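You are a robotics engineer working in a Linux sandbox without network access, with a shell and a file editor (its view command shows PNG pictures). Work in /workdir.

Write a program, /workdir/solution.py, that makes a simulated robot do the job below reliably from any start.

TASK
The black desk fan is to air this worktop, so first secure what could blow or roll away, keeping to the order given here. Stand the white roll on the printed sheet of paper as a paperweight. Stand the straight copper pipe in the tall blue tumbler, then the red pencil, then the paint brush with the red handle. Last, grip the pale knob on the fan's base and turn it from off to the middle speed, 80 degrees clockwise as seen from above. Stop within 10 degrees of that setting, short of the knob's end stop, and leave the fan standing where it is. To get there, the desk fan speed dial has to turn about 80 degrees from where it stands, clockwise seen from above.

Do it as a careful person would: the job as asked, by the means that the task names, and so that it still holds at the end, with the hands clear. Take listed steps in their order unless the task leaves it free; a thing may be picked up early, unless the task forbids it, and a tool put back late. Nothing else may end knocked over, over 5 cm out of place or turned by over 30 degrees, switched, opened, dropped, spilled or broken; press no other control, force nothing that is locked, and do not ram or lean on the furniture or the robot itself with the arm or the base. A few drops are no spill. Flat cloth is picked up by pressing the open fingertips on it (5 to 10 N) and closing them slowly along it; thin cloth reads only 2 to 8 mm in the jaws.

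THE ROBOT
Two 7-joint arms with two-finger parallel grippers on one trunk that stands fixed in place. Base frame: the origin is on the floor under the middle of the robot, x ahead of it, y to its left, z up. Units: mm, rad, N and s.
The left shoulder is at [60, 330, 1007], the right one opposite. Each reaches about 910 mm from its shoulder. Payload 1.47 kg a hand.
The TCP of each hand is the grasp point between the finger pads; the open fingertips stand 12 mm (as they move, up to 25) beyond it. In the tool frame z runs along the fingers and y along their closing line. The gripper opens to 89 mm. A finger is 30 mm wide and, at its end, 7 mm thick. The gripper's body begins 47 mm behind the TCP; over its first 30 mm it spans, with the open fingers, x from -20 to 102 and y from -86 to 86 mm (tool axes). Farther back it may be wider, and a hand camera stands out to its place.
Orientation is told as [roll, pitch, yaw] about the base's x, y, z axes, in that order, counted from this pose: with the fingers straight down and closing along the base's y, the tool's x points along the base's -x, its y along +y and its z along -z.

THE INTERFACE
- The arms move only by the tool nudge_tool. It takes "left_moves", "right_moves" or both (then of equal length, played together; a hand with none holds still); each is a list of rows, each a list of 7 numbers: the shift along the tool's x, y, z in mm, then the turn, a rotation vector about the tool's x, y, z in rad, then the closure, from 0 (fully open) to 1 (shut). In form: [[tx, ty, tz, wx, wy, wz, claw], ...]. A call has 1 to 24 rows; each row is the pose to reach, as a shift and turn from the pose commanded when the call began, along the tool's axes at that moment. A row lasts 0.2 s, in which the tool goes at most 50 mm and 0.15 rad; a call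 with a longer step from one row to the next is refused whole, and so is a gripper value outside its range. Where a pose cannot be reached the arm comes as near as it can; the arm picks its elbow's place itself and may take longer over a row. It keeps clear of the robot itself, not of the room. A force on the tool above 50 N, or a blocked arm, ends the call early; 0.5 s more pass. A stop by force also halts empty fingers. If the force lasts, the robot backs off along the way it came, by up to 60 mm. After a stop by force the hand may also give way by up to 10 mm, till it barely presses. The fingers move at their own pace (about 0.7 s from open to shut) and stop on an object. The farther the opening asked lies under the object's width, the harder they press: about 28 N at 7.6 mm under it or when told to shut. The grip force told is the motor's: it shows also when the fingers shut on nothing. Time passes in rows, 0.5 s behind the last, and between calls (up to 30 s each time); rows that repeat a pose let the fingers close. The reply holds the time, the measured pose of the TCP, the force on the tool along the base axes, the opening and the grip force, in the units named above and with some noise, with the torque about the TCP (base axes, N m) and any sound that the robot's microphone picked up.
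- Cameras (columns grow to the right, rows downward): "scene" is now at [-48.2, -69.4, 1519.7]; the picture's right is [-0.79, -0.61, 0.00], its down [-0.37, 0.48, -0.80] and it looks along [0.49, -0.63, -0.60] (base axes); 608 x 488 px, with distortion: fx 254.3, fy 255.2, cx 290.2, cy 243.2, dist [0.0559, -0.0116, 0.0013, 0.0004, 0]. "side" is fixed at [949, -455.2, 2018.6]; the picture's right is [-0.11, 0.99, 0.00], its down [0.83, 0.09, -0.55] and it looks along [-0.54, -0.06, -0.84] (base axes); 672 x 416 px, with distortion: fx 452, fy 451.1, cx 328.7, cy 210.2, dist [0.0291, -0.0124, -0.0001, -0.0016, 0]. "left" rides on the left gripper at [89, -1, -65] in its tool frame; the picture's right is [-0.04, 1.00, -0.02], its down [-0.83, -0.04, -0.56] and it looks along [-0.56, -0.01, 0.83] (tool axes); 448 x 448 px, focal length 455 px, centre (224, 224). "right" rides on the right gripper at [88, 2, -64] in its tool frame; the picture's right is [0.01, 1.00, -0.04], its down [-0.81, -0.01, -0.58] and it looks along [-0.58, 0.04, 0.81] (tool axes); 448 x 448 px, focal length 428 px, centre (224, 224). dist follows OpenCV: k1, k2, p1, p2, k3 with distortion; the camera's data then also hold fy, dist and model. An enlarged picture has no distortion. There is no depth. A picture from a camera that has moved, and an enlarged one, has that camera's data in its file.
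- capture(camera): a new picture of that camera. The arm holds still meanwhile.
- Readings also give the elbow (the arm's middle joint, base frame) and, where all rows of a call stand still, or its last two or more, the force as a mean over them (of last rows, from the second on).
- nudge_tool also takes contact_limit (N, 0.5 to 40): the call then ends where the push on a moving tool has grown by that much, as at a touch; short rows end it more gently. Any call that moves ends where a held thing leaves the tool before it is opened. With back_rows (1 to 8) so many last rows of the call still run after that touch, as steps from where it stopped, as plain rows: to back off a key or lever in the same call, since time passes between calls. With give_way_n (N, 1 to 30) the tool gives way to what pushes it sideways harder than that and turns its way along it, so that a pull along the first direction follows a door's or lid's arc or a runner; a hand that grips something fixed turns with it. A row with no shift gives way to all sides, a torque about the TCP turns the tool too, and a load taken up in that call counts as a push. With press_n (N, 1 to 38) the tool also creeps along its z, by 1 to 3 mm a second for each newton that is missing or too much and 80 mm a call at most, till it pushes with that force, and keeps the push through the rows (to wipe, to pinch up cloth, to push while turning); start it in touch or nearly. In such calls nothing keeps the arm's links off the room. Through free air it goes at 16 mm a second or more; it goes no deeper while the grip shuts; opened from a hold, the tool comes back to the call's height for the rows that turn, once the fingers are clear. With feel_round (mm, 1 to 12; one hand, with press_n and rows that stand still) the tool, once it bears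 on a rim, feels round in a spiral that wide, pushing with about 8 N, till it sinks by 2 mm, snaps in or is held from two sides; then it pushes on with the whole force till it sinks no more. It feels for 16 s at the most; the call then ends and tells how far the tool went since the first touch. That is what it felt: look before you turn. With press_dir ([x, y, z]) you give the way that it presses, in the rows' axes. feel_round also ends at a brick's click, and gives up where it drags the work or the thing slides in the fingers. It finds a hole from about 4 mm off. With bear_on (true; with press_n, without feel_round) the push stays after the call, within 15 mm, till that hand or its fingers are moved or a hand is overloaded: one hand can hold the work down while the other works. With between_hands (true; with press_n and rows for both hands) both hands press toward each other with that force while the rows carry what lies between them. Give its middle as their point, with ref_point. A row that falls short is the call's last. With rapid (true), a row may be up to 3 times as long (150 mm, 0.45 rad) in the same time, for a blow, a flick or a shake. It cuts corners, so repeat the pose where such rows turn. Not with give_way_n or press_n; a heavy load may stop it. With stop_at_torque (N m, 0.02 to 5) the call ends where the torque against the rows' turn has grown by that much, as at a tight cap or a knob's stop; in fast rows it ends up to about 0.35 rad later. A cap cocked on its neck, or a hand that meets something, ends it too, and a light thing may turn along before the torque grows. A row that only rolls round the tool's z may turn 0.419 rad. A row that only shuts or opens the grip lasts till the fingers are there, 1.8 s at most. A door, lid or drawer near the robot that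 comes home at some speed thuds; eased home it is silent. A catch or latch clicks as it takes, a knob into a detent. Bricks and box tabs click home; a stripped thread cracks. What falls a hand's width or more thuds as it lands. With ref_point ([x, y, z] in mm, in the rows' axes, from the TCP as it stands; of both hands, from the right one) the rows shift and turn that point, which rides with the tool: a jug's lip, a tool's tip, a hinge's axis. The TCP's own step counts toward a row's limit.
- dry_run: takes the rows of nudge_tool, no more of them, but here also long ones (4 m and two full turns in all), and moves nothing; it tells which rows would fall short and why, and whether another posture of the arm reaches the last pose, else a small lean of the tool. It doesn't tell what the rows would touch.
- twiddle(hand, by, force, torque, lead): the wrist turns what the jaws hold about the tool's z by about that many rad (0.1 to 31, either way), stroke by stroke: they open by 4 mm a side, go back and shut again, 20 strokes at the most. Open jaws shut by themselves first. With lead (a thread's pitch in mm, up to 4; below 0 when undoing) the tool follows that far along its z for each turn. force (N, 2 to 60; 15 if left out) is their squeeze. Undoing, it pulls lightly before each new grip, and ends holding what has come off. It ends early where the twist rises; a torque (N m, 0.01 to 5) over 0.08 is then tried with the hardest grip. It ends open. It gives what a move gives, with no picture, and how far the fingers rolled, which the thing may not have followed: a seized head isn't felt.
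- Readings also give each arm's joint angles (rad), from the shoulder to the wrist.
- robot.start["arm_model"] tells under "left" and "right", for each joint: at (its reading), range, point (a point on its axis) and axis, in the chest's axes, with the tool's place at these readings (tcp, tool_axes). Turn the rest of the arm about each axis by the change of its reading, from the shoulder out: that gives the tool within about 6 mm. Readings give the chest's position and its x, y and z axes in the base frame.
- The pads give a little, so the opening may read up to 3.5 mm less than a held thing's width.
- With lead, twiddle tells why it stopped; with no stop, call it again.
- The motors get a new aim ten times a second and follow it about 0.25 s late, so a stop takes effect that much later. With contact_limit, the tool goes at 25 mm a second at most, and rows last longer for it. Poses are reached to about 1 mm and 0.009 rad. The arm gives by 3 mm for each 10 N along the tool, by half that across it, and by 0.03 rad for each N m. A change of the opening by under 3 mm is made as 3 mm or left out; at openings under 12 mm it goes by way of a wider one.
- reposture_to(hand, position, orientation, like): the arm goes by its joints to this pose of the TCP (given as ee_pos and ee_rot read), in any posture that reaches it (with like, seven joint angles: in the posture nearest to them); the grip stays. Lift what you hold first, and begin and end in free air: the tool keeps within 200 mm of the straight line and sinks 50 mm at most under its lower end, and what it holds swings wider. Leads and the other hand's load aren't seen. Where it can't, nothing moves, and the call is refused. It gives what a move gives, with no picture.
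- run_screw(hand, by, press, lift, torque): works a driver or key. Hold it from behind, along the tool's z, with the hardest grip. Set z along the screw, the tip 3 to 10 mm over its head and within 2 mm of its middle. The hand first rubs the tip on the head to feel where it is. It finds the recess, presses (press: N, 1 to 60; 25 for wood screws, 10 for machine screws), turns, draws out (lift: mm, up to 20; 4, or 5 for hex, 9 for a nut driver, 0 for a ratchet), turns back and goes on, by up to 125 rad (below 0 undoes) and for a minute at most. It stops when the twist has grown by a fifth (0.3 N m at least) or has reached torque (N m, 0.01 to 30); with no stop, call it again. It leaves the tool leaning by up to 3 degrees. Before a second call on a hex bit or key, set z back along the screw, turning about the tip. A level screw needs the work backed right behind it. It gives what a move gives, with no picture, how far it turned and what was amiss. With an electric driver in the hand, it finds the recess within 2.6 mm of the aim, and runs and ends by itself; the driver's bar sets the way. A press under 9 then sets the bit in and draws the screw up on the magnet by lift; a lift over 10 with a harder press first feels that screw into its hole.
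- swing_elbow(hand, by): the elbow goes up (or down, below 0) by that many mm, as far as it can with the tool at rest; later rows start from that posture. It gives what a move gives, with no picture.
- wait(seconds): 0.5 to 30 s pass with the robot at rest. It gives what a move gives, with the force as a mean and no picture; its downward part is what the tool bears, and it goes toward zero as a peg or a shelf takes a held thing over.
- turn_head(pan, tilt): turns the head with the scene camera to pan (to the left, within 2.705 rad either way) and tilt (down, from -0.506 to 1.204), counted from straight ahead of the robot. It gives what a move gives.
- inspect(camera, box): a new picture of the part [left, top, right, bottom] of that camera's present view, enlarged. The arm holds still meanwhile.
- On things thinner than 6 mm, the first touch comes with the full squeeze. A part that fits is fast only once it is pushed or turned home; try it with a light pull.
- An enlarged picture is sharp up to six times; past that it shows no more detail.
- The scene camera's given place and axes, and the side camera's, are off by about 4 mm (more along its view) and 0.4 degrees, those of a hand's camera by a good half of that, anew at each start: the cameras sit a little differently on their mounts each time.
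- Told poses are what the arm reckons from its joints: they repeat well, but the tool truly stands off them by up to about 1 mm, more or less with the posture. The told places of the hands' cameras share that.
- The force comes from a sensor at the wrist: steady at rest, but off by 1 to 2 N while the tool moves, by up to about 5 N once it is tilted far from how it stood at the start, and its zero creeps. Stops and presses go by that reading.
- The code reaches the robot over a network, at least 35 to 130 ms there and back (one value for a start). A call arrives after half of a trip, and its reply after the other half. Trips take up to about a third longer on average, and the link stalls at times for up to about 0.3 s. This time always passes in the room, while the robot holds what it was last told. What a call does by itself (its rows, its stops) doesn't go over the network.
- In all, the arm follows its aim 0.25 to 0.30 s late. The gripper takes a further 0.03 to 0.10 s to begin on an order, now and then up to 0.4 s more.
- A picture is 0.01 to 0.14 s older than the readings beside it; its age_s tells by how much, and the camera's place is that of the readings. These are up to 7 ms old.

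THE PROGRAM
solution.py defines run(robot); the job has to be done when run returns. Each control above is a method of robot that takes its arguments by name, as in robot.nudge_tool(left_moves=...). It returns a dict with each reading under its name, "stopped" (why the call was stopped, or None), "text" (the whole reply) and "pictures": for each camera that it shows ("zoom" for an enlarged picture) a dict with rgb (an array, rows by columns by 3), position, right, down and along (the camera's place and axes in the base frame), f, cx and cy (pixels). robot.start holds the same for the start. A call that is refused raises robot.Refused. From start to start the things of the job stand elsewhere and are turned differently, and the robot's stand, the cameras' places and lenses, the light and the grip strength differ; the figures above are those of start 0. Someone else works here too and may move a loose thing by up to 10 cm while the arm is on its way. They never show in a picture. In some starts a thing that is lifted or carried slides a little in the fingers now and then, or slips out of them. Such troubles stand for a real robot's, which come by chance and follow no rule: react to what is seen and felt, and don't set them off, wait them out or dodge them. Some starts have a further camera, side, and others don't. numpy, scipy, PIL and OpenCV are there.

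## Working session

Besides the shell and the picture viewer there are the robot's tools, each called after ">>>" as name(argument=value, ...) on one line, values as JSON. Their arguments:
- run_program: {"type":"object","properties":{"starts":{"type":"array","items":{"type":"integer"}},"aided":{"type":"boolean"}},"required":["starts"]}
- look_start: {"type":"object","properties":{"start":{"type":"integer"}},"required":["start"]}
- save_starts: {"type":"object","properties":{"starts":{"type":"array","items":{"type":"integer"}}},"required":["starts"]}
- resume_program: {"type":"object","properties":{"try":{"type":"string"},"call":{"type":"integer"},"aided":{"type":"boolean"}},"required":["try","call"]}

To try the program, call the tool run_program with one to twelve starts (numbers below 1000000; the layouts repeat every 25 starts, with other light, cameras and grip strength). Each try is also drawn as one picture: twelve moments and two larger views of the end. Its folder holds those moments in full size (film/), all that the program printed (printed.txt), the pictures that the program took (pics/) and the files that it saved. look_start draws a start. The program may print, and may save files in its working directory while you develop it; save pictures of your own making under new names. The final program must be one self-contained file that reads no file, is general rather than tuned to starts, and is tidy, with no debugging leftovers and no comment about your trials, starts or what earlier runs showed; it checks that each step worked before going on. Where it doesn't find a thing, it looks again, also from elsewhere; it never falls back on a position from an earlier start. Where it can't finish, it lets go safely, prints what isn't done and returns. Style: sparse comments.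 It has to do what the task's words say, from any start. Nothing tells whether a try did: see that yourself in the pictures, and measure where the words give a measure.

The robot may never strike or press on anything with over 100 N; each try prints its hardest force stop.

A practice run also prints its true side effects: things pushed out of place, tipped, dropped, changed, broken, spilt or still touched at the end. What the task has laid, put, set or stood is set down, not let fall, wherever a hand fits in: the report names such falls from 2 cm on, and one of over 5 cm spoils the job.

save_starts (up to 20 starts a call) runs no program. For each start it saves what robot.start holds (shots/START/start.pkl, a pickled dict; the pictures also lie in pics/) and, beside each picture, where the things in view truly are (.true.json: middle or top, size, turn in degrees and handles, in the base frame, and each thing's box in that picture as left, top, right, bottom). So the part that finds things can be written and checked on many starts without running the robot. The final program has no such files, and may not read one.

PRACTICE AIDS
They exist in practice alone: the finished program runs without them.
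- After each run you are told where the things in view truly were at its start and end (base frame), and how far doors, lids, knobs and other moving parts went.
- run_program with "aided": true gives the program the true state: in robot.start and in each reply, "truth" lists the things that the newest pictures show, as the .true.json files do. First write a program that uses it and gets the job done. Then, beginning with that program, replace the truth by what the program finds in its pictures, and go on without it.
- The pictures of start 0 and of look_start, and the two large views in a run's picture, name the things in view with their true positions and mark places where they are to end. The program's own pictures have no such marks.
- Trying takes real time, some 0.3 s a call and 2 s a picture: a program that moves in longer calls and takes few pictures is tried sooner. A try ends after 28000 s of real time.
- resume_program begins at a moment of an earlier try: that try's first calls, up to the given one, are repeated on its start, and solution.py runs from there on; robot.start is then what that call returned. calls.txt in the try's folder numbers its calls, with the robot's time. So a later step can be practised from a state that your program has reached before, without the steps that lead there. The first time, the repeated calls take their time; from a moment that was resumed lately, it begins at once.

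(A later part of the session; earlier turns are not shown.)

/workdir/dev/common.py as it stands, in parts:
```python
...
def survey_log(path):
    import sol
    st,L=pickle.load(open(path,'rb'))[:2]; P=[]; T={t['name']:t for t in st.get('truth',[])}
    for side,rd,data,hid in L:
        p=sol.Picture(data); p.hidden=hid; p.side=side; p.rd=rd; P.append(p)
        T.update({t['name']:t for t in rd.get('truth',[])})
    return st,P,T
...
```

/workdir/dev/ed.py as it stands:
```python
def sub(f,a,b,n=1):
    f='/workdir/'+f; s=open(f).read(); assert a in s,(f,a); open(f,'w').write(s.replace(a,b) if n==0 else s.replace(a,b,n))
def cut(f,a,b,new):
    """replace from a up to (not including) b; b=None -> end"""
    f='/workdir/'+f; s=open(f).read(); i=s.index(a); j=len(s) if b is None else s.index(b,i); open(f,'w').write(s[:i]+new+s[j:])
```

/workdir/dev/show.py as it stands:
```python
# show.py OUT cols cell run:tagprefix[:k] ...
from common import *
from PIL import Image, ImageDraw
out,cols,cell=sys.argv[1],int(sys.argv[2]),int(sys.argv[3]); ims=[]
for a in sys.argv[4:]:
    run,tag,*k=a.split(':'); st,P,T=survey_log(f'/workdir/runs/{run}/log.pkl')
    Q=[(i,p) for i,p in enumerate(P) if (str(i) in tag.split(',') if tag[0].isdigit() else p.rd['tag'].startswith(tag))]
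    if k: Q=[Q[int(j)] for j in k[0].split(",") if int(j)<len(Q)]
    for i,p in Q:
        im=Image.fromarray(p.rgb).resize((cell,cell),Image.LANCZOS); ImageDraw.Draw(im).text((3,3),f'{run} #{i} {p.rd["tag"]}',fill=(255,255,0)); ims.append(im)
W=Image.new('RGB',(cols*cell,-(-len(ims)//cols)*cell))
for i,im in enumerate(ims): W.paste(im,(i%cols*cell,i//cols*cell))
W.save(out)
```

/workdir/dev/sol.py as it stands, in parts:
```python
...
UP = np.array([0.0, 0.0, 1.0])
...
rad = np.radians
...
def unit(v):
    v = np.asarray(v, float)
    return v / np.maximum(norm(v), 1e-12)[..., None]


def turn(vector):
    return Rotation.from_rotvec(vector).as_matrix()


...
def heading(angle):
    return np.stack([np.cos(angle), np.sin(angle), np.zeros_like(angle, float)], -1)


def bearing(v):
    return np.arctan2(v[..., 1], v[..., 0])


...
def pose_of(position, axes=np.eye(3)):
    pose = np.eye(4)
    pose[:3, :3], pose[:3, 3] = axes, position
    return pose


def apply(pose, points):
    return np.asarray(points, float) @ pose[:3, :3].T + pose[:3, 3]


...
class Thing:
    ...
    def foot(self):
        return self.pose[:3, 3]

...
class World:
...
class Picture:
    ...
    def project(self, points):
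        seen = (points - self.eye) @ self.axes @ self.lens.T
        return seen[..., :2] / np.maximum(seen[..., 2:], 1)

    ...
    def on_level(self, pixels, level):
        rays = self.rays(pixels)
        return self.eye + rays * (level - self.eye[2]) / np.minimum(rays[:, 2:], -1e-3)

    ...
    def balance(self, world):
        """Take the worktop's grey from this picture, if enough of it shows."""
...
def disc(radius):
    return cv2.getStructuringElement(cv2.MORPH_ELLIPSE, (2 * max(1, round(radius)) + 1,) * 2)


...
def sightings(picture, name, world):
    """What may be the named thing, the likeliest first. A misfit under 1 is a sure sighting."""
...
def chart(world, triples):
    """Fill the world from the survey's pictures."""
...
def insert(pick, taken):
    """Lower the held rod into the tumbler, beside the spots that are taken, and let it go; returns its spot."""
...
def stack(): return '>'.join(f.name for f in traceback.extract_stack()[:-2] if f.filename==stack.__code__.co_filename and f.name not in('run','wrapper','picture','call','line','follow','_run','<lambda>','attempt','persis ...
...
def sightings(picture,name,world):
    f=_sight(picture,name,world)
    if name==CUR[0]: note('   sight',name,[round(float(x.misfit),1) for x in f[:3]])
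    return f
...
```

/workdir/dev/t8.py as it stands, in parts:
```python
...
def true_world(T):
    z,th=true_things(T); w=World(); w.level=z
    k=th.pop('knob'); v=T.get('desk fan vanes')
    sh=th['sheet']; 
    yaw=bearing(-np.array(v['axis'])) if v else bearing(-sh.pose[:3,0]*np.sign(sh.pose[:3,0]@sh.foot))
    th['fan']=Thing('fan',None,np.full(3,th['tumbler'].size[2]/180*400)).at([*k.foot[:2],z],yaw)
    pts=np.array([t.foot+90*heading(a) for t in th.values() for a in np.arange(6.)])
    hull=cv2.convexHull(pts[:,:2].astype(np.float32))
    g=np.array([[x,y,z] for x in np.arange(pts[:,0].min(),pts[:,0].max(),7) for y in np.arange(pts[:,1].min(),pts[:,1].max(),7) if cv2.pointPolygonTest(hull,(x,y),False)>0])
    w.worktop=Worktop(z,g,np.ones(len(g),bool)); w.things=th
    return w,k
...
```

```bash
cd /workdir && grep -v 'swing' runs/015_start201/log.txt | tail -n +24 | sed 's/weigh_sheet_down>//; s/stand_in_tumbler>//' | cut -c1-190
```

```text
  35 t53.0 nudge l feel_level>lower>feel [561.4 400.9 961.4] F [-0.6  1.5  1.4] M [-0.21, -0.09, -0.04] g 39.6 STOP stopped in row 11 (left hand): the force on the tool changed by as much as
  36 t54.1 nudge l feel_level>leaving_by [560.9 401.2 989.9] F [-0.5  1.6  0.3] M [-0.21, -0.07, -0.06] g 39.6  
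== feel_level [] 933.8215928820415 cpu0
== free_hands []  cpu0
  37 t55.8 nudge l find>face>approach>go>jaws [560.8 400.9 990.2] F [-0.7  1.3  0.2] M [-0.16, -0.1, -0.03] g 88.9  
   PIC 12 sheet find
   sight sheet [0.4, 5.3, 5.6]
== find ['sheet'] [777.1 493.2 933.8] yaw 24 [219.3 155.    0.5]  cpu1
   PIC 13 roll find
   sight roll [0.2, 0.8, 9.5]
   sight roll [0.2, 0.8, 9.5]
== find ['roll'] [593.9 770.9 933.8] yaw 0 [73.4 73.4 99.3]  cpu1
== plan_pick [] left tilt 40 u along 0 skew 0.0 cost 0.5  cpu1
   PIC 14  grasp
  44 t67.1 nudge l take>grasp>move [ 592.5  768.5 1051.9] F [ 0.7 -0.6 -1.4] M [0.18, 0.01, 0.09] g 88.9  
  45 t70.3 nudge l take>grasp>feel [ 592.6  769.4 1011.1] F [ 0.4 -0.6 -1.3] M [0.17, -0.04, 0.05] g 88.9  
  46 t72.0 nudge l take>grasp>jaws [ 592.4  769.6 1011.3] F [ 0.8 -0.3 -1. ] M [0.12, 0.01, 0.1] g 73.7  
  47 t73.2 nudge l take>grasp>leaving_by [ 593.   769.9 1050.9] F [ 0.6 -0.9 -1.6] M [0.16, 0.03, 0.09] g 73.7  
== grasp []  cpu0
  49 t76.7 nudge l set_down>lower>feel [ 775.3  492.3 1018.4] F [ 0.2  0.9 -1.8] M [-0.08, -0.06, -0.06] g 73.7  
  50 t79.4 nudge l set_down>lower>feel [ 775.1  492.  1011.6] F [-0.1  0.4 -0.1] M [0.01, -0.09, -0.03] g 73.7 STOP stopped in row 10 (left hand): the force on the tool changed by as much as
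  51 t80.9 nudge l set_down>jaws [ 775.2  492.  1011.7] F [ 0.1  0.3 -0.7] M [0.0, -0.05, -0.01] g 88.4  
  52 t83.3 nudge l set_down>leaving_by [ 733.3  467.5 1108.1] F [ 0.5  0.4 -0.9] M [-0.01, -0.02, -0.01] g 88.4  
== set_down []  cpu0
   PIC 15 roll find
   sight roll [0.8, 3.8]
   sight roll [0.8, 3.8]
== find ['roll'] [781.2 487.  933.8] yaw 0 [ 75.1  75.1 101.5]  cpu1
   PIC 16 sheet find
   sight sheet [0.5, 3.4, 7.1]
== find ['sheet'] [791.7 497.6 933.8] yaw 24 [224.  157.7   0.5]  cpu1
== free_hands []  cpu0
   PIC 17  inside
   PIC 18  inside
== free_hands []  cpu0
   PIC 19 tumbler find
   sight tumbler [0.4]
   sight tumbler [0.4]
== find ['tumbler'] [561.5 247.9 933.8] yaw 0 [ 77.3  77.3 190.8]  cpu1
   PIC 20 pipe find
   sight pipe [0.4, 4.5, 4.9]
== find ['pipe'] [317.8 577.  933.8] yaw -156 [126.3  16.7  14. ]  cpu1
== plan_pick [] left tilt 30 d along -48 skew 0.0 cost 4.4  cpu3
  64 t102.4 nudge l take>grasp>go>jaws [ 395.9  508.6 1159. ] F [ 0.5 -1.7 -0.4] M [0.22, 0.07, -0.1] g 42.5  
   PIC 21  grasp
  67 t107.7 nudge l take>grasp>move [ 365.7  598.7 1001.8] F [-0.8  0.3  0.1] M [-0.04, -0.14, 0.06] g 42.5  
  68 t109.9 nudge l take>grasp>lower>feel [366.5 598.5 967.7] F [-0.4  0.3 -0.3] M [-0.05, -0.05, 0.04] g 42.5  
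  69 t112.2 nudge l take>grasp>lower>feel [366.5 598.6 961.9] F [-0.3 -0.1  0.8] M [0.01, -0.06, 0.03] g 42.5 STOP stopped in row 8 (left hand): the force on the tool changed by as much as w
  70 t113.0 nudge l take>grasp>move [366.6 598.5 963.9] F [-0.3  0.   0. ] M [0.0, -0.06, 0.02] g 42.5  
  71 t114.7 nudge l take>grasp>jaws [366.6 598.5 963.9] F [-0.4  0.1 -0.1] M [0.0, -0.09, 0.03] g 12.3  
  72 t115.9 nudge l take>grasp>leaving_by [ 365.6  598.4 1003.4] F [-0.4  0.2 -0.6] M [-0.04, -0.07, 0.03] g 12.3  
== grasp []  cpu0
  75 t126.5 nudge l insert>feel [ 560.6  253.5 1165.5] F [-1.6  4.  -0.5] M [-0.3, -0.15, 0.12] g 12.3  
  76 t128.8 nudge l insert>feel [ 560.5  254.2 1128.4] F [-1.   3.4 -0.2] M [-0.22, -0.09, 0.07] g 12.3  
   PIC 22  insert
  78 t130.4 nudge l insert>jaws [ 560.5  254.3 1128.4] F [-1.2  3.5  0.1] M [-0.23, -0.11, 0.09] g 22.4  
  79 t133.6 nudge l insert>leaving_by [ 557.   269.1 1270.6] F [-1.6  3.1  0.1] M [-0.21, -0.13, 0.15] g 22.4  
== insert [] [  2.8 -16.   78.8] cpu1
== free_hands []  cpu0
  80 t135.7 nudge l inside>face>approach>go>jaws [ 556.8  269.5 1270.6] F [-1.4  3.5  0.3] M [-0.2, -0.11, 0.11] g 88.9  
   PIC 23  inside
   PIC 24  inside
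== free_hands []  cpu0
   PIC 25 tumbler find
   sight tumbler [0.4]
   sight tumbler [0.4]
== find ['tumbler'] [557.  256.  933.8] yaw 0 [ 77.   77.  189.9]  cpu1
   PIC 26 pencil find
   sight pencil [0.6]
== find ['pencil'] [444.2 432.7 933.8] yaw -97 [138.3  15.8   7. ]  cpu1
== plan_pick [] left tilt 15 d along 53 skew 0.0 cost 4.0  cpu2
  88 t145.9 nudge l take>grasp>go>jaws [ 440.6  404.2 1179.7] F [-0.6  0.8  0.4] M [-0.1, -0.1, 0.03] g 41.6  
   PIC 27  grasp
  91 t148.9 nudge l take>grasp>move [ 438.1  380.7 1001.9] F [ 0.  -0.2 -0.7] M [0.03, -0.02, 0.0] g 41.6  
  92 t151.2 nudge l take>grasp>lower>feel [437.2 380.7 965.7] F [ 0.  -0.6 -0.4] M [0.09, 0.0, 0.02] g 41.6  
  93 t153.3 nudge l take>grasp>lower>feel [437.8 379.7 960.6] F [ 0.1 -0.3  0.1] M [0.09, 0.05, 0.02] g 41.6 STOP stopped in row 8 (left hand): the force on the tool changed by as much as wa
  94 t154.2 nudge l take>grasp>move [437.7 380.3 963. ] F [-0.1 -0.6 -0.7] M [0.1, -0.04, 0.0] g 41.6  
  95 t155.8 nudge l take>grasp>jaws [437.7 380.3 963.1] F [-0.1 -0.6 -0.5] M [0.09, -0.04, 0.0] g 13.6  
  96 t157.1 nudge l take>grasp>leaving_by [ 437.9  380.5 1001.5] F [ 0.  -0.4 -0.6] M [0.07, -0.01, 0.01] g 13.6  
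== grasp []  cpu0
  99 t169.4 nudge l insert>feel [ 551.5  250.3 1165. ] F [ 0.8  0.  -2.4] M [0.21, -0.24, 0.07] g 13.6  
  100 t171.5 nudge l insert>feel [ 550.2  250.1 1132.1] F [ 1.3  0.3 -2.7] M [0.23, -0.28, 0.05] g 13.6  
   PIC 28  insert
  102 t173.1 nudge l insert>jaws [ 550.3  250.1 1132.3] F [ 1.1  0.6 -2.6] M [0.23, -0.27, 0.03] g 21.6  
  103 t176.2 nudge l insert>leaving_by [ 537.9  240.9 1276.2] F [ 1.  -0.2 -2.4] M [0.23, -0.24, 0.12] g 21.6  
== insert [] [12.4 10.4 75.9] cpu1
== free_hands []  cpu0
  104 t178.0 nudge l inside>face>approach>go>jaws [ 538.  241. 1276.] F [ 0.7  0.  -2.3] M [0.21, -0.24, 0.07] g 88.9  
   PIC 29  inside
   PIC 30  inside
== free_hands []  cpu0
   PIC 31 tumbler find
   sight tumbler [0.4]
   sight tumbler [0.4]
== find ['tumbler'] [557.5 250.8 933.8] yaw 0 [ 77.   77.  189.9]  cpu1
   PIC 32 brush find
   sight brush [2.2]
   PIC 33 brush find
   sight brush []
   PIC 34 brush find
   sight brush []
   PIC 35 brush find
   sight brush [0.1]
   PIC 36 brush find
   sight brush [0.3]
== find ['brush'] [615.4 642.9 933.8] yaw 44 [230.4  50.8  17. ]  cpu3
== plan_pick [] left tilt 0 d along -69 skew 0.0 cost 1.7  cpu3
  126 t216.4 nudge l take>grasp>go>jaws [ 643.5  544.2 1160.7] F [ 0.8 -2.  -1.1] M [0.32, 0.1, 0.06] g 76.8  
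   PIC 37  grasp
  129 t220.3 nudge l take>grasp>move [566.  594.5 996.9] F [-0.7  0.3  0.3] M [-0.06, -0.11, 0.01] g 76.8  
  130 t222.8 nudge l take>grasp>lower>feel [565.2 595.2 954.8] F [-0.8  0.2 -0.5] M [-0.04, -0.13, 0.0] g 76.8  
  131 t224.7 nudge l take>grasp>lower>feel [565.7 595.7 950.5] F [-0.3  0.1  0.3] M [0.04, -0.09, 0.0] g 76.8 STOP stopped in row 7 (left hand): the force on the tool changed by as much as w
  132 t225.7 nudge l take>grasp>move [565.8 594.3 957.1] F [-0.5  0.2  0. ] M [-0.03, -0.09, 0.0] g 76.8  
  133 t227.1 nudge l take>grasp>jaws [565.9 594.  957.4] F [-0.3 -0.3 -0.4] M [0.0, -0.04, 0.0] g 53.2  
  134 t228.4 nudge l take>grasp>leaving_by [565.5 595.4 995.6] F [-0.2  0.4 -0.9] M [-0.1, -0.03, 0.0] g 53.2  
== grasp []  cpu0
  137 t238.2 nudge l insert>feel [ 544.7  264.7 1221.8] F [-1.2  4.5 -2.2] M [-0.16, -0.13, -0.16] g 53.2  
  138 t241.3 nudge l insert>feel [ 543.9  265.7 1172.3] F [-1.3  4.2 -0.7] M [-0.13, -0.1, -0.09] g 53.2 STOP stopped in row 13 (left hand): the force on the tool changed by as much as was a
  139 t244.8 nudge l insert>leaving_by [ 550.5  261.9 1337.6] F [-1.4  4.3 -2. ] M [-0.14, -0.11, -0.13] g 53.2  
  140 t250.2 nudge l insert>feel [ 546.8  268.6 1222.4] F [-1.1  3.4 -1.9] M [-0.26, -0.17, -0.11] g 53.2  
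  141 t254.1 nudge l insert>feel [ 547.1  268.8 1143.3] F [-1.8  4.  -1.8] M [-0.16, -0.1, -0.08] g 53.2  
   PIC 38  insert
  143 t255.7 nudge l insert>jaws [ 547.1  268.7 1143.1] F [-1.6  4.4 -1.3] M [-0.15, -0.12, -0.1] g 71.3  
  144 t259.8 nudge l insert>leaving_by [ 550.3  262.7 1338.5] F [-1.8  4.3 -1.5] M [-0.16, -0.13, -0.07] g 71.3  
== insert [] [-3.5  6.  25.9] cpu1
== free_hands []  cpu0
  145 t261.4 nudge l inside>face>approach>go>jaws [ 550.3  262.9 1338.4] F [-1.6  4.4 -1.5] M [-0.15, -0.13, -0.12] g 88.9  
   PIC 39  inside
   PIC 40  inside
== free_hands []  cpu0
   PIC 41  knoblook
   PIC 42  knoblook
KNOB {'name': 'desk fan speed dial', 'centre': [811.0, 71.0, 982.0], 'handles': [[811.0, 71.0, 981.0]], 'moves': 'turns', 'axis': [0.0, 0.0, -1.0], 'pivot': [811.0, 71.0, 971.0], 'now': 0.0,
  158 t284.1 nudge r knob>stroke>approach>go>jaws [ 791.6  -62.  1045.9] F [-0.3 -1.1 -1. ] M [0.17, -0.05, 0.0] g 51.9  
  161 t291.4 nudge r knob>stroke>feel [808.3  63.3 993.7] F [ 0.1 -1.2 -0.1] M [0.07, -0.01, 0.1] g 51.9  
  162 t293.1 nudge r knob>stroke>jaws [807.7  64.3 993.8] F [-1.8  0.2 -0.3] M [0.1, -0.03, 0.16] g 32.3  
  163 t294.9 nudge r knob>stroke [806.8  64.7 993.7] F [-1.1  1.7 -0.1] M [0.05, 0.0, 0.14] g 32.3  
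  164 t296.8 nudge r knob>stroke [805.8  65.6 993.6] F [-0.1 -0.7  0. ] M [0.09, -0.02, 0.14] g 32.3  
  165 t298.6 nudge r knob>stroke [804.8  66.7 993.4] F [ 0.  -0.7  0.3] M [0.03, 0.03, 0.08] g 32.3  
  166 t301.2 nudge r knob>stroke [803.9  68.  993.6] F [-0.4 -0.7 -1.4] M [0.01, 0.07, 0.07] g 32.3  
  167 t303.5 nudge r knob>stroke>jaws [804.4  67.9 994.9] F [ 0.4 -0.8  0.4] M [0.02, 0.06, 0.14] g 52.4  
  168 t304.9 nudge r knob>stroke [ 759.    50.5 1017.1] F [ 0.7 -0.6  0.1] M [0.02, 0.04, 0.11] g 52.4  
== stroke []  cpu1
  169 t306.7 nudge r knob>knoblook>face>approach>go>jaws [ 758.9   51.3 1017.2] F [ 0.5 -0.6  0.4] M [0.02, 0.06, 0.11] g 88.4  
   PIC 43  knoblook
   PIC 44  knoblook
KNOB {'name': 'desk fan speed dial', 'centre': [811.0, 71.0, 982.0], 'handles': [[811.0, 71.0, 981.0]], 'moves': 'turns', 'axis': [0.0, 0.0, -1.0], 'pivot': [811.0, 71.0, 971.0], 'now': 40.8
```

```bash
cd /workdir && python3 dev/show.py /tmp/m.png 4 330 015_start201:32,33,34,36,18,24,30,40,41,42,43,44
```

```text
(no output)
```

View /tmp/m.png

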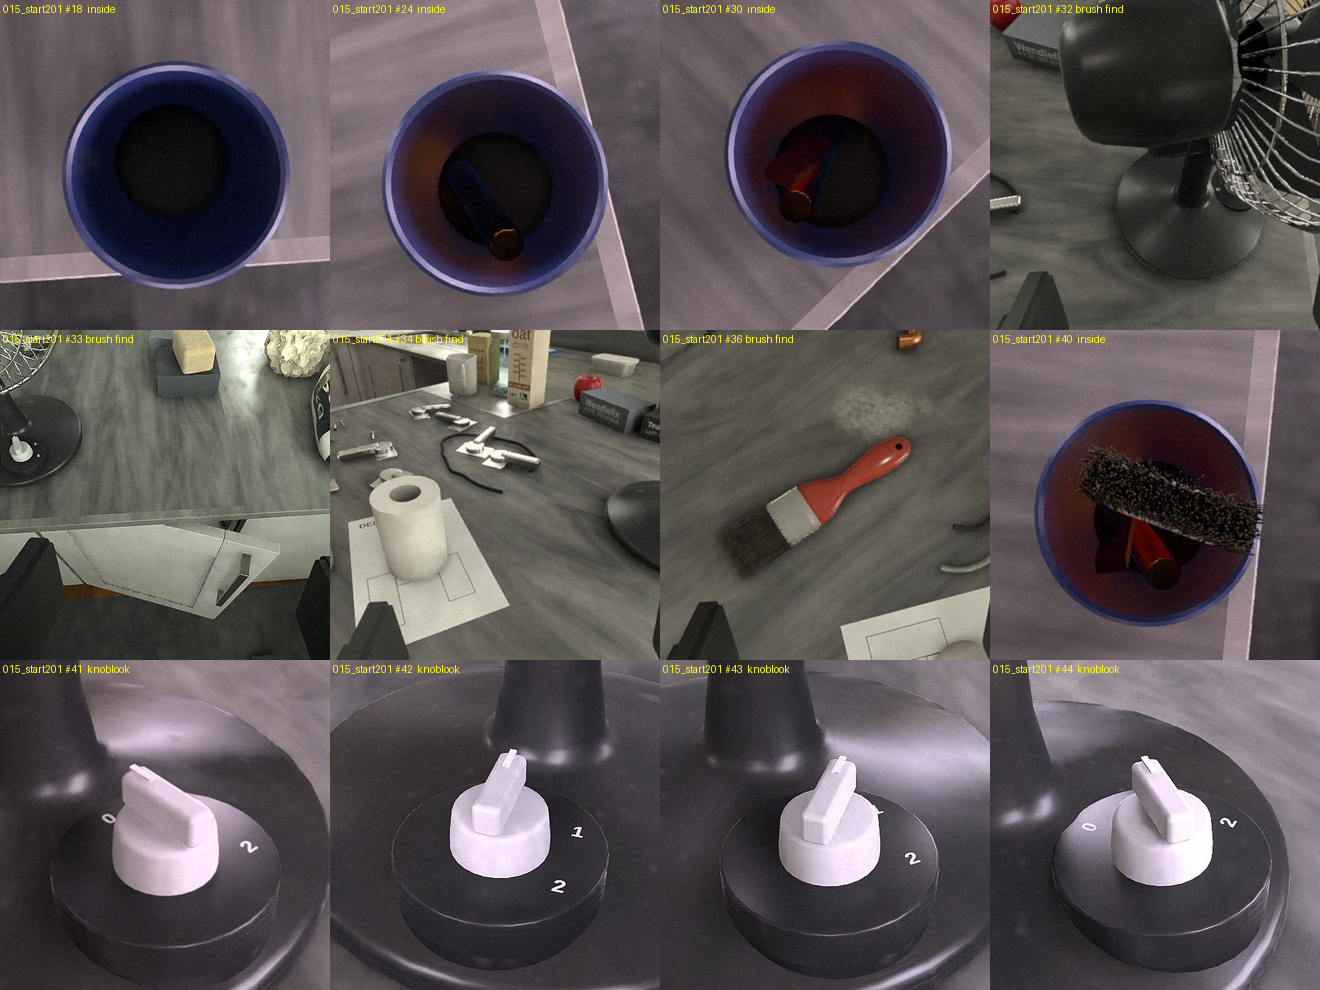

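```bash
cd /workdir && grep '== survey' runs/015_start201/log.txt; python3 - <<'E'
import sys; sys.path.insert(0,'dev')
from common import *
from sol import *
st,P,T=survey_log('runs/015_start201/log.pkl'); w=World(); chart(w,[P[k:k+3] for k in range(0,12,3)])
for n,f in w.leads.items(): print(n,[(round(float(s.misfit),1),s.thing.foot[:2].round(),s.thing.size.round()) for s in f])
for i,p in enumerate(P[:12]):
    p.balance(w); print(i,p.side,p.grey,[(round(float(s.misfit),1),s.thing.foot[:2].round(),s.thing.size.round()) for s in sightings(p,'brush',w)[:3]])
E
python3 dev/show.py /tmp/m.png 3 448 015_start201:0,3,5
```

```text
== survey [] 922.5 roll [590.6 778.7 922.5] yaw 0 [ 74.1  74.1 100.3]  | sheet [781.1 493.5 922.5] yaw 24 [221.8 156.8   0.5]  | tumbler [560.1 250.8 922.5] yaw 0 [ 77.4  77.4 189.1]  | pipe [309.7 571.6 922.5] yaw -157 [127.4  16.6  14. ]  | pencil [444.8 422.8 922.5] yaw -97 [136.8  17.4   7. ]  | brush [1509.5  119.7  922.5] yaw 167 [237.6  57.8  17. ]  | fan [810.6  67.  922.5] yaw -118 [417.4 417.4 417.4]  | knob [810.6  67.  960.1] yaw -118 [30.3 30.3 23. ]  cpu10
roll [(0.3, array([591., 779.]), array([ 74.,  74., 100.])), (0.3, array([592., 778.]), array([ 74.,  74., 100.])), (0.4, array([596., 773.]), array([74., 74., 99.]))]
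sheet [(0.5, array([781., 494.]), array([222., 157.,   0.])), (0.5, array([780., 498.]), array([222., 157.,   0.])), (0.5, array([782., 493.]), array([222., 157.,   0.]))]
tumbler [(0.3, array([560., 251.]), array([ 77.,  77., 189.])), (0.4, array([560., 250.]), array([ 76.,  76., 188.])), (0.4, array([564., 245.]), array([ 78.,  78., 187.]))]
pipe [(0.4, array([310., 572.]), array([127.,  17.,  14.])), (0.4, array([311., 571.]), array([127.,  17.,  14.])), (2.3, array([1436.,  329.]), array([76., 20., 14.]))]
pencil [(0.7, array([445., 423.]), array([137.,  17.,   7.])), (0.7, array([444., 423.]), array([137.,  18.,   7.])), (0.7, array([449., 418.]), array([137.,  18.,   7.]))]
brush [(0.6, array([1509.,  120.]), array([238.,  58.,  17.])), (0.7, array([1506.,  116.]), array([242.,  57.,  17.])), (0.8, array([1522.,  178.]), array([244.,  58.,  17.]))]
0 left [92.1 89.1 81.1] [(1.1, array([612., 648.]), array([223.,  39.,  17.])), (2.9, array([ 574., 1146.]), array([130.,  29.,  17.])), (3.1, array([441., 377.]), array([199.,  17.,  17.]))]
1 left [90.1 88.1 79.1] [(1.0, array([613., 646.]), array([226.,  40.,  17.])), (3.0, array([ 614., 1112.]), array([126.,  27.,  17.])), (3.0, array([442., 375.]), array([200.,  17.,  17.]))]
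2 left [83.1 81.1 73.1] [(1.0, array([614., 646.]), array([224.,  40.,  17.])), (2.9, array([ 618., 1121.]), array([128.,  32.,  17.])), (3.0, array([442., 375.]), array([200.,  17.,  17.]))]
3 left [90.1 88.1 80.1] [(0.9, array([609., 652.]), array([223.,  41.,  17.])), (1.3, array([1515.,  102.]), array([262.,  58.,  17.])), (3.1, array([437., 380.]), array([200.,  17.,  17.]))]
4 left [94.1 91.1 83.1] [(0.9, array([609., 651.]), array([224.,  41.,  17.])), (1.8, array([1503.,  104.]), array([244.,  43.,  17.])), (3.1, array([437., 380.]), array([199.,  17.,  17.]))]
5 left [95.1 92.1 83.1] [(1.0, array([611., 651.]), array([221.,  40.,  17.])), (2.7, array([1412.,  148.]), array([203.,  32.,  17.])), (3.1, array([438., 379.]), array([200.,  17.,  17.]))]
6 left [98.1 95.1 87.1] [(0.7, array([1506.,  116.]), array([242.,  57.,  17.]))]
7 left [91.1 88.1 80.1] [(0.6, array([1506.,  118.]), array([238.,  55.,  17.]))]
8 left [95.1 93.1 85.1] [(0.6, array([1509.,  120.]), array([238.,  58.,  17.])), (5.5, array([445., 409.]), array([79.,  4., 17.]))]
9 right [109.1 112.6 101.1] [(0.8, array([1522.,  178.]), array([244.,  58.,  17.]))]
10 right [100.1 104.1  93.1] [(0.7, array([1514.,  178.]), array([241.,  56.,  17.]))]
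11 right [102.1 106.1  95.1] [(1.4, array([1521.,  185.]), array([263.,  58.,  17.]))]
```

View /tmp/m.png

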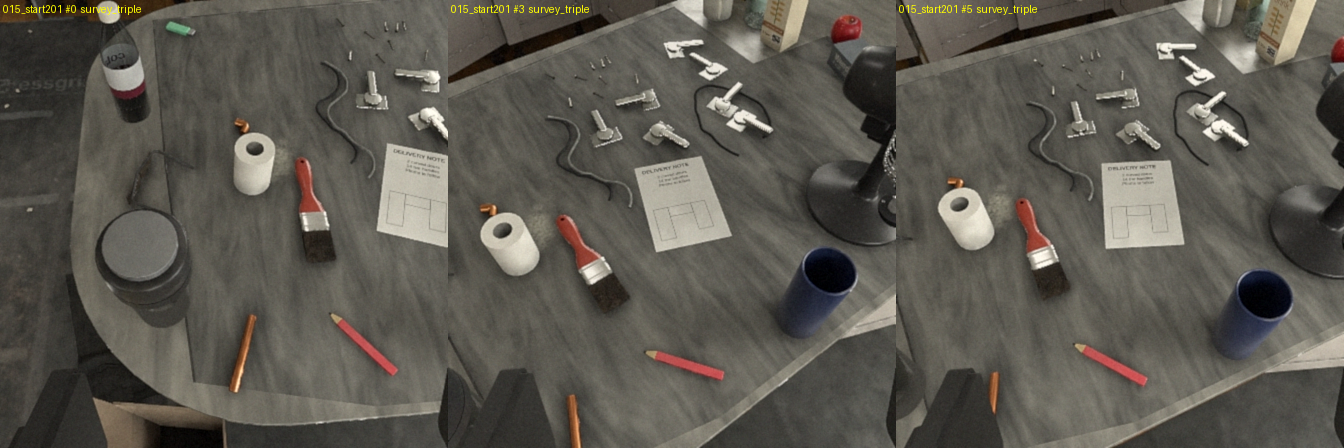

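```bash
cd /workdir && cat > dev/t14.py <<'E'
from common import *
from sol import *
from scipy.optimize import minimize
st,P,T=survey_log('/workdir/runs/015_start201/log.pkl'); level=933.0
def chain(pts): return np.stack([pts[:-1],pts[1:]],1)
def edges(foot,D,yaw,eye,g):
    hc,rt,L,W,H=g
    to=bearing(eye-foot)-yaw
    ring=heading(to+np.linspace(-np.pi/2,np.pi/2,21))
    body=np.r_[np.linspace(ring[0]*rt+hc*UP,ring[0]/2,6)[:-1],ring/2,np.linspace(ring[-1]/2,ring[-1]*rt+hc*UP,6)[1:]]
    top=heading(np.linspace(0,2*np.pi,41))*rt+hc*UP
    c=np.array([[L,W,H],[-L,W,H],[-L,-W,H],[L,-W,H],[L,W,H]])
    rid=np.concatenate([chain(np.linspace(c[i],c[i+1],12 if i%2==0 else 4)) for i in range(4)])
    sg=np.sign(np.sin(to)); low=chain(np.linspace([L,sg*W,hc],[-L,sg*W,hc],12))
    return apply(pose_of(foot,turn(UP*yaw)),np.concatenate([chain(body),chain(top),rid,low])*D)
def grads(p,s):
    v=np.sqrt(p.rgb.mean(2)); return [ndimage.gaussian_filter(v,s,order=o)*s for o in((0,1),(1,0))]
def score(p,G,E):
    u=p.project(E); m=u.mean(1); d=unit(u[:,1]-u[:,0]); gx,gy=[ndimage.map_coordinates(g,m.T[::-1],order=1) for g in G]
    return np.sqrt(np.abs(gx*d[:,1]-gy*d[:,0])).mean()
Q=P[41:45]; v=T['desk fan vanes']; fy=bearing(-np.array(v['axis'])); print('fan yaw',np.degrees(fy)); yaws=[fy,fy,fy-rad(40.8),fy-rad(40.8)]
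X=[]
for p in Q:
    m=cv2.morphologyEx((p.rgb.mean(2)>185).astype(np.uint8),cv2.MORPH_OPEN,disc(35)); X.append(p.on_level(np.argwhere(m)[:,::-1].mean(0)[None],971+8)[0,:2])
x=np.r_[np.ravel(X),31,0.45,0.47,0.46,0.13,0.73]
for s in (5,3,1.5):
    G=[grads(p,s) for p in Q]; sc=np.r_[np.ones(9),np.full(5,1/30)]
    f=lambda z:-sum(score(p,G[i],edges(np.r_[(x+z*sc)[2*i:2*i+2],971],(x+z*sc)[8],yaws[i],p.eye,(x+z*sc)[9:])) for i,p in enumerate(Q))
    r=minimize(f,np.zeros(14),method='Powell',bounds=[(-3,3)]*14); x=x+r.x*sc; print(r.fun,x[:9],x[9:].round(3).tolist())
ims=[]
for i,p in enumerate(Q):
    im=cv2.resize(p.rgb,None,fx=2,fy=2); u=(p.project(edges(np.r_[x[2*i:2*i+2],971],x[8],yaws[i],p.eye,x[9:]))*2+0.5).astype(int)
    for a,b in u: cv2.circle(im,tuple(map(int,a)),1,(255,0,0),-1)
    c=u.reshape(-1,2).mean(0).astype(int); ims.append(im[c[1]-190:c[1]+200,c[0]-165:c[0]+165])
cv2.imwrite('/tmp/m.png',np.hstack(ims)[...,::-1])
E
python3 dev/t14.py
```

```text
fan yaw -116.82198120158151
nan [  nan   nan   nan   nan 816.1  65.6   nan   nan  30.3] [0.426, 0.446, 0.436, 0.106, 0.706]
nan [  nan   nan   nan   nan 815.4  64.9   nan   nan  29.6] [0.403, 0.423, 0.413, 0.083, 0.683]
nan [  nan   nan   nan   nan 814.6  64.2   nan   nan  28.9] [0.379, 0.399, 0.389, 0.059, 0.659]/workdir/dev/t14.py:24: RuntimeWarning: Mean of empty slice.
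  m=cv2.morphologyEx((p.rgb.mean(2)>185).astype(np.uint8),cv2.MORPH_OPEN,disc(35)); X.append(p.on_level(np.argwhere(m)[:,::-1].mean(0)[None],971+8)[0,:2])
numpy/_core/_methods.py:136: RuntimeWarning: invalid value encountered in divide
  ret = um.true_divide(
/workdir/dev/t14.py:32: RuntimeWarning: invalid value encountered in cast
  im=cv2.resize(p.rgb,None,fx=2,fy=2); u=(p.project(edges(np.r_[x[2*i:2*i+2],971],x[8],yaws[i],p.eye,x[9:]))*2+0.5).astype(int)
Traceback (most recent call last):
  File "/workdir/dev/t14.py", line 33, in <module>
    for a,b in u: cv2.circle(im,tuple(map(int,a)),1,(255,0,0),-1)
                  ~~~~~~~~~~^^^^^^^^^^^^^^^^^^^^^^^^^^^^^^^^^^^^^
cv2.error: OpenCV(4.12.0) :-1: error: (-5:Bad argument) in function 'circle'
> Overload resolution failed:
>  - Can't parse 'center'. Sequence item with index 0 has a wrong type
>  - Can't parse 'center'. Sequence item with index 0 has a wrong type
```

View /tmp/m.png

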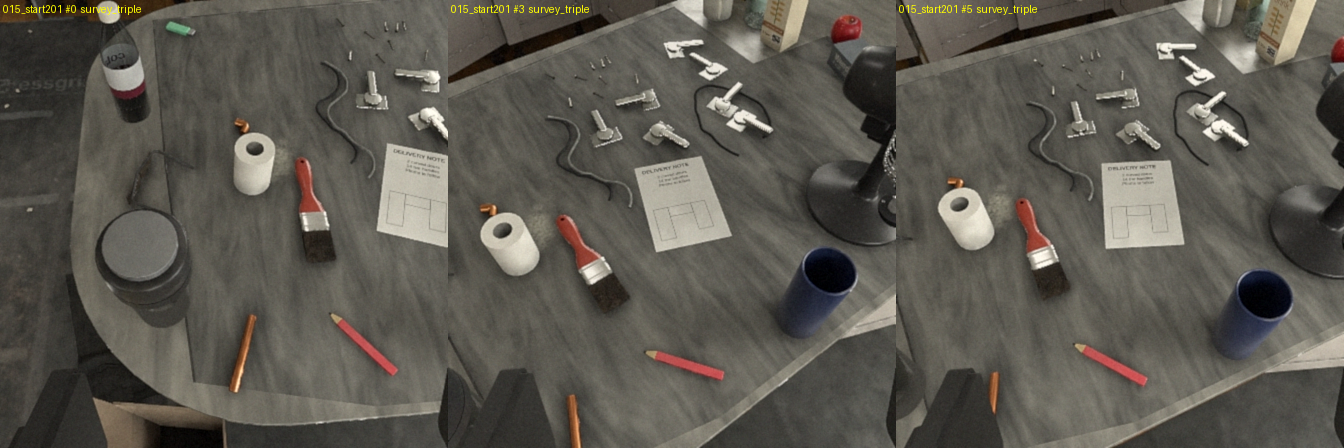

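```bash
cd /workdir && sed -i 's/>185).astype(np.uint8),cv2.MORPH_OPEN,disc(35))/>165).astype(np.uint8),cv2.MORPH_OPEN,disc(p.f*10\/240))/' dev/t14.py && echo "print(Q[0].shape,Q[0].f)" >> dev/t14.py && python3 dev/t14.py
```

```text
fan yaw -116.82198120158151
nan [  nan   nan   nan   nan 819.3  68.7   nan   nan  30.3] [0.426, 0.446, 0.436, 0.106, 0.706]
nan [  nan   nan   nan   nan 818.6  68.    nan   nan  29.6] [0.403, 0.423, 0.413, 0.083, 0.683]
nan [  nan   nan   nan   nan 817.9  67.3   nan   nan  28.9] [0.379, 0.399, 0.389, 0.059, 0.659]/workdir/dev/t14.py:24: RuntimeWarning: Mean of empty slice.
  m=cv2.morphologyEx((p.rgb.mean(2)>165).astype(np.uint8),cv2.MORPH_OPEN,disc(p.f*10/240)); X.append(p.on_level(np.argwhere(m)[:,::-1].mean(0)[None],971+8)[0,:2])
numpy/_core/_methods.py:136: RuntimeWarning: invalid value encountered in divide
  ret = um.true_divide(
/workdir/dev/t14.py:32: RuntimeWarning: invalid value encountered in cast
  im=cv2.resize(p.rgb,None,fx=2,fy=2); u=(p.project(edges(np.r_[x[2*i:2*i+2],971],x[8],yaws[i],p.eye,x[9:]))*2+0.5).astype(int)
Traceback (most recent call last):
  File "/workdir/dev/t14.py", line 33, in <module>
    for a,b in u: cv2.circle(im,tuple(map(int,a)),1,(255,0,0),-1)
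                  ~~~~~~~~~~^^^^^^^^^^^^^^^^^^^^^^^^^^^^^^^^^^^^^
cv2.error: OpenCV(4.12.0) :-1: error: (-5:Bad argument) in function 'circle'
> Overload resolution failed:
>  - Can't parse 'center'. Sequence item with index 0 has a wrong type
>  - Can't parse 'center'. Sequence item with index 0 has a wrong type
```

View /tmp/m.png

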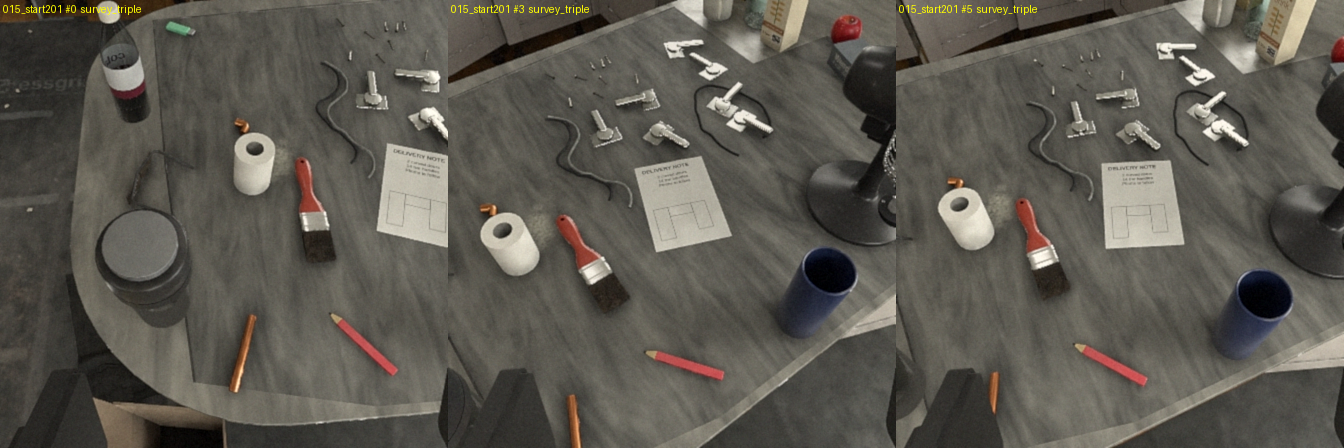

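```bash
cd /workdir && python3 - <<'E'
import sys; sys.path.insert(0,'dev')
from common import *
st,P,T=survey_log('runs/015_start201/log.pkl')
for p in P[41:45]: print(p.shape,p.f,p.lens[:2,2],p.eye,p.project(np.array([811,71,980.])),np.percentile(p.rgb.mean(2),[50,90,95,99]))
E
```

```text
(448, 448) 1052.4 [223.5 223.5] [ 637.7    4.1 1136.3] [208.2 226.6] [ 62.7 160.3 198.  247. ]
(448, 448) 1012.1 [223.5 223.5] [ 778.  -114.6 1136.8] [222.6 223. ] [ 56.3 113.3 215.3 244.7]
(448, 448) 1012.1 [223.5 223.5] [ 670.5  -47.9 1137.9] [221.  235.2] [ 62.7 183.  215.7 249.3]
(448, 448) 1012.1 [223.5 223.5] [ 627.    70.7 1137.9] [224.9 235. ] [ 78.7 160.3 200.7 254.3]
```

```bash
cd /workdir && python3 - <<'E'
import sys; sys.path.insert(0,'dev')
from ed import *
cut('dev/t14.py',"    m=cv2.morph","x=np.r_","    m=ndimage.gaussian_filter(p.rgb.mean(2),40)-ndimage.gaussian_filter(p.rgb.mean(2),90); X.append(p.on_level(np.argwhere(m==m.max())[:,::-1],971+10)[0,:2])\n")
E
python3 dev/t14.py
```

```text
fan yaw -116.82198120158151
-3.645348792680055 [805.9  57.6 812.6  68.9 812.1  68.9 809.6  68.1  32.3] [0.54, 0.47, 0.53, 0.132, 0.83]
-3.4508884815139584 [804.5  59.3 812.9  70.6 812.8  69.7 811.6  68.6  32. ] [0.501, 0.476, 0.505, 0.125, 0.838]
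-3.382829260677968 [804.2  60.7 813.   71.4 813.5  70.4 812.5  69.1  33.6] [0.423, 0.474, 0.405, 0.103, 0.833]
(448, 448) 1052.4
```

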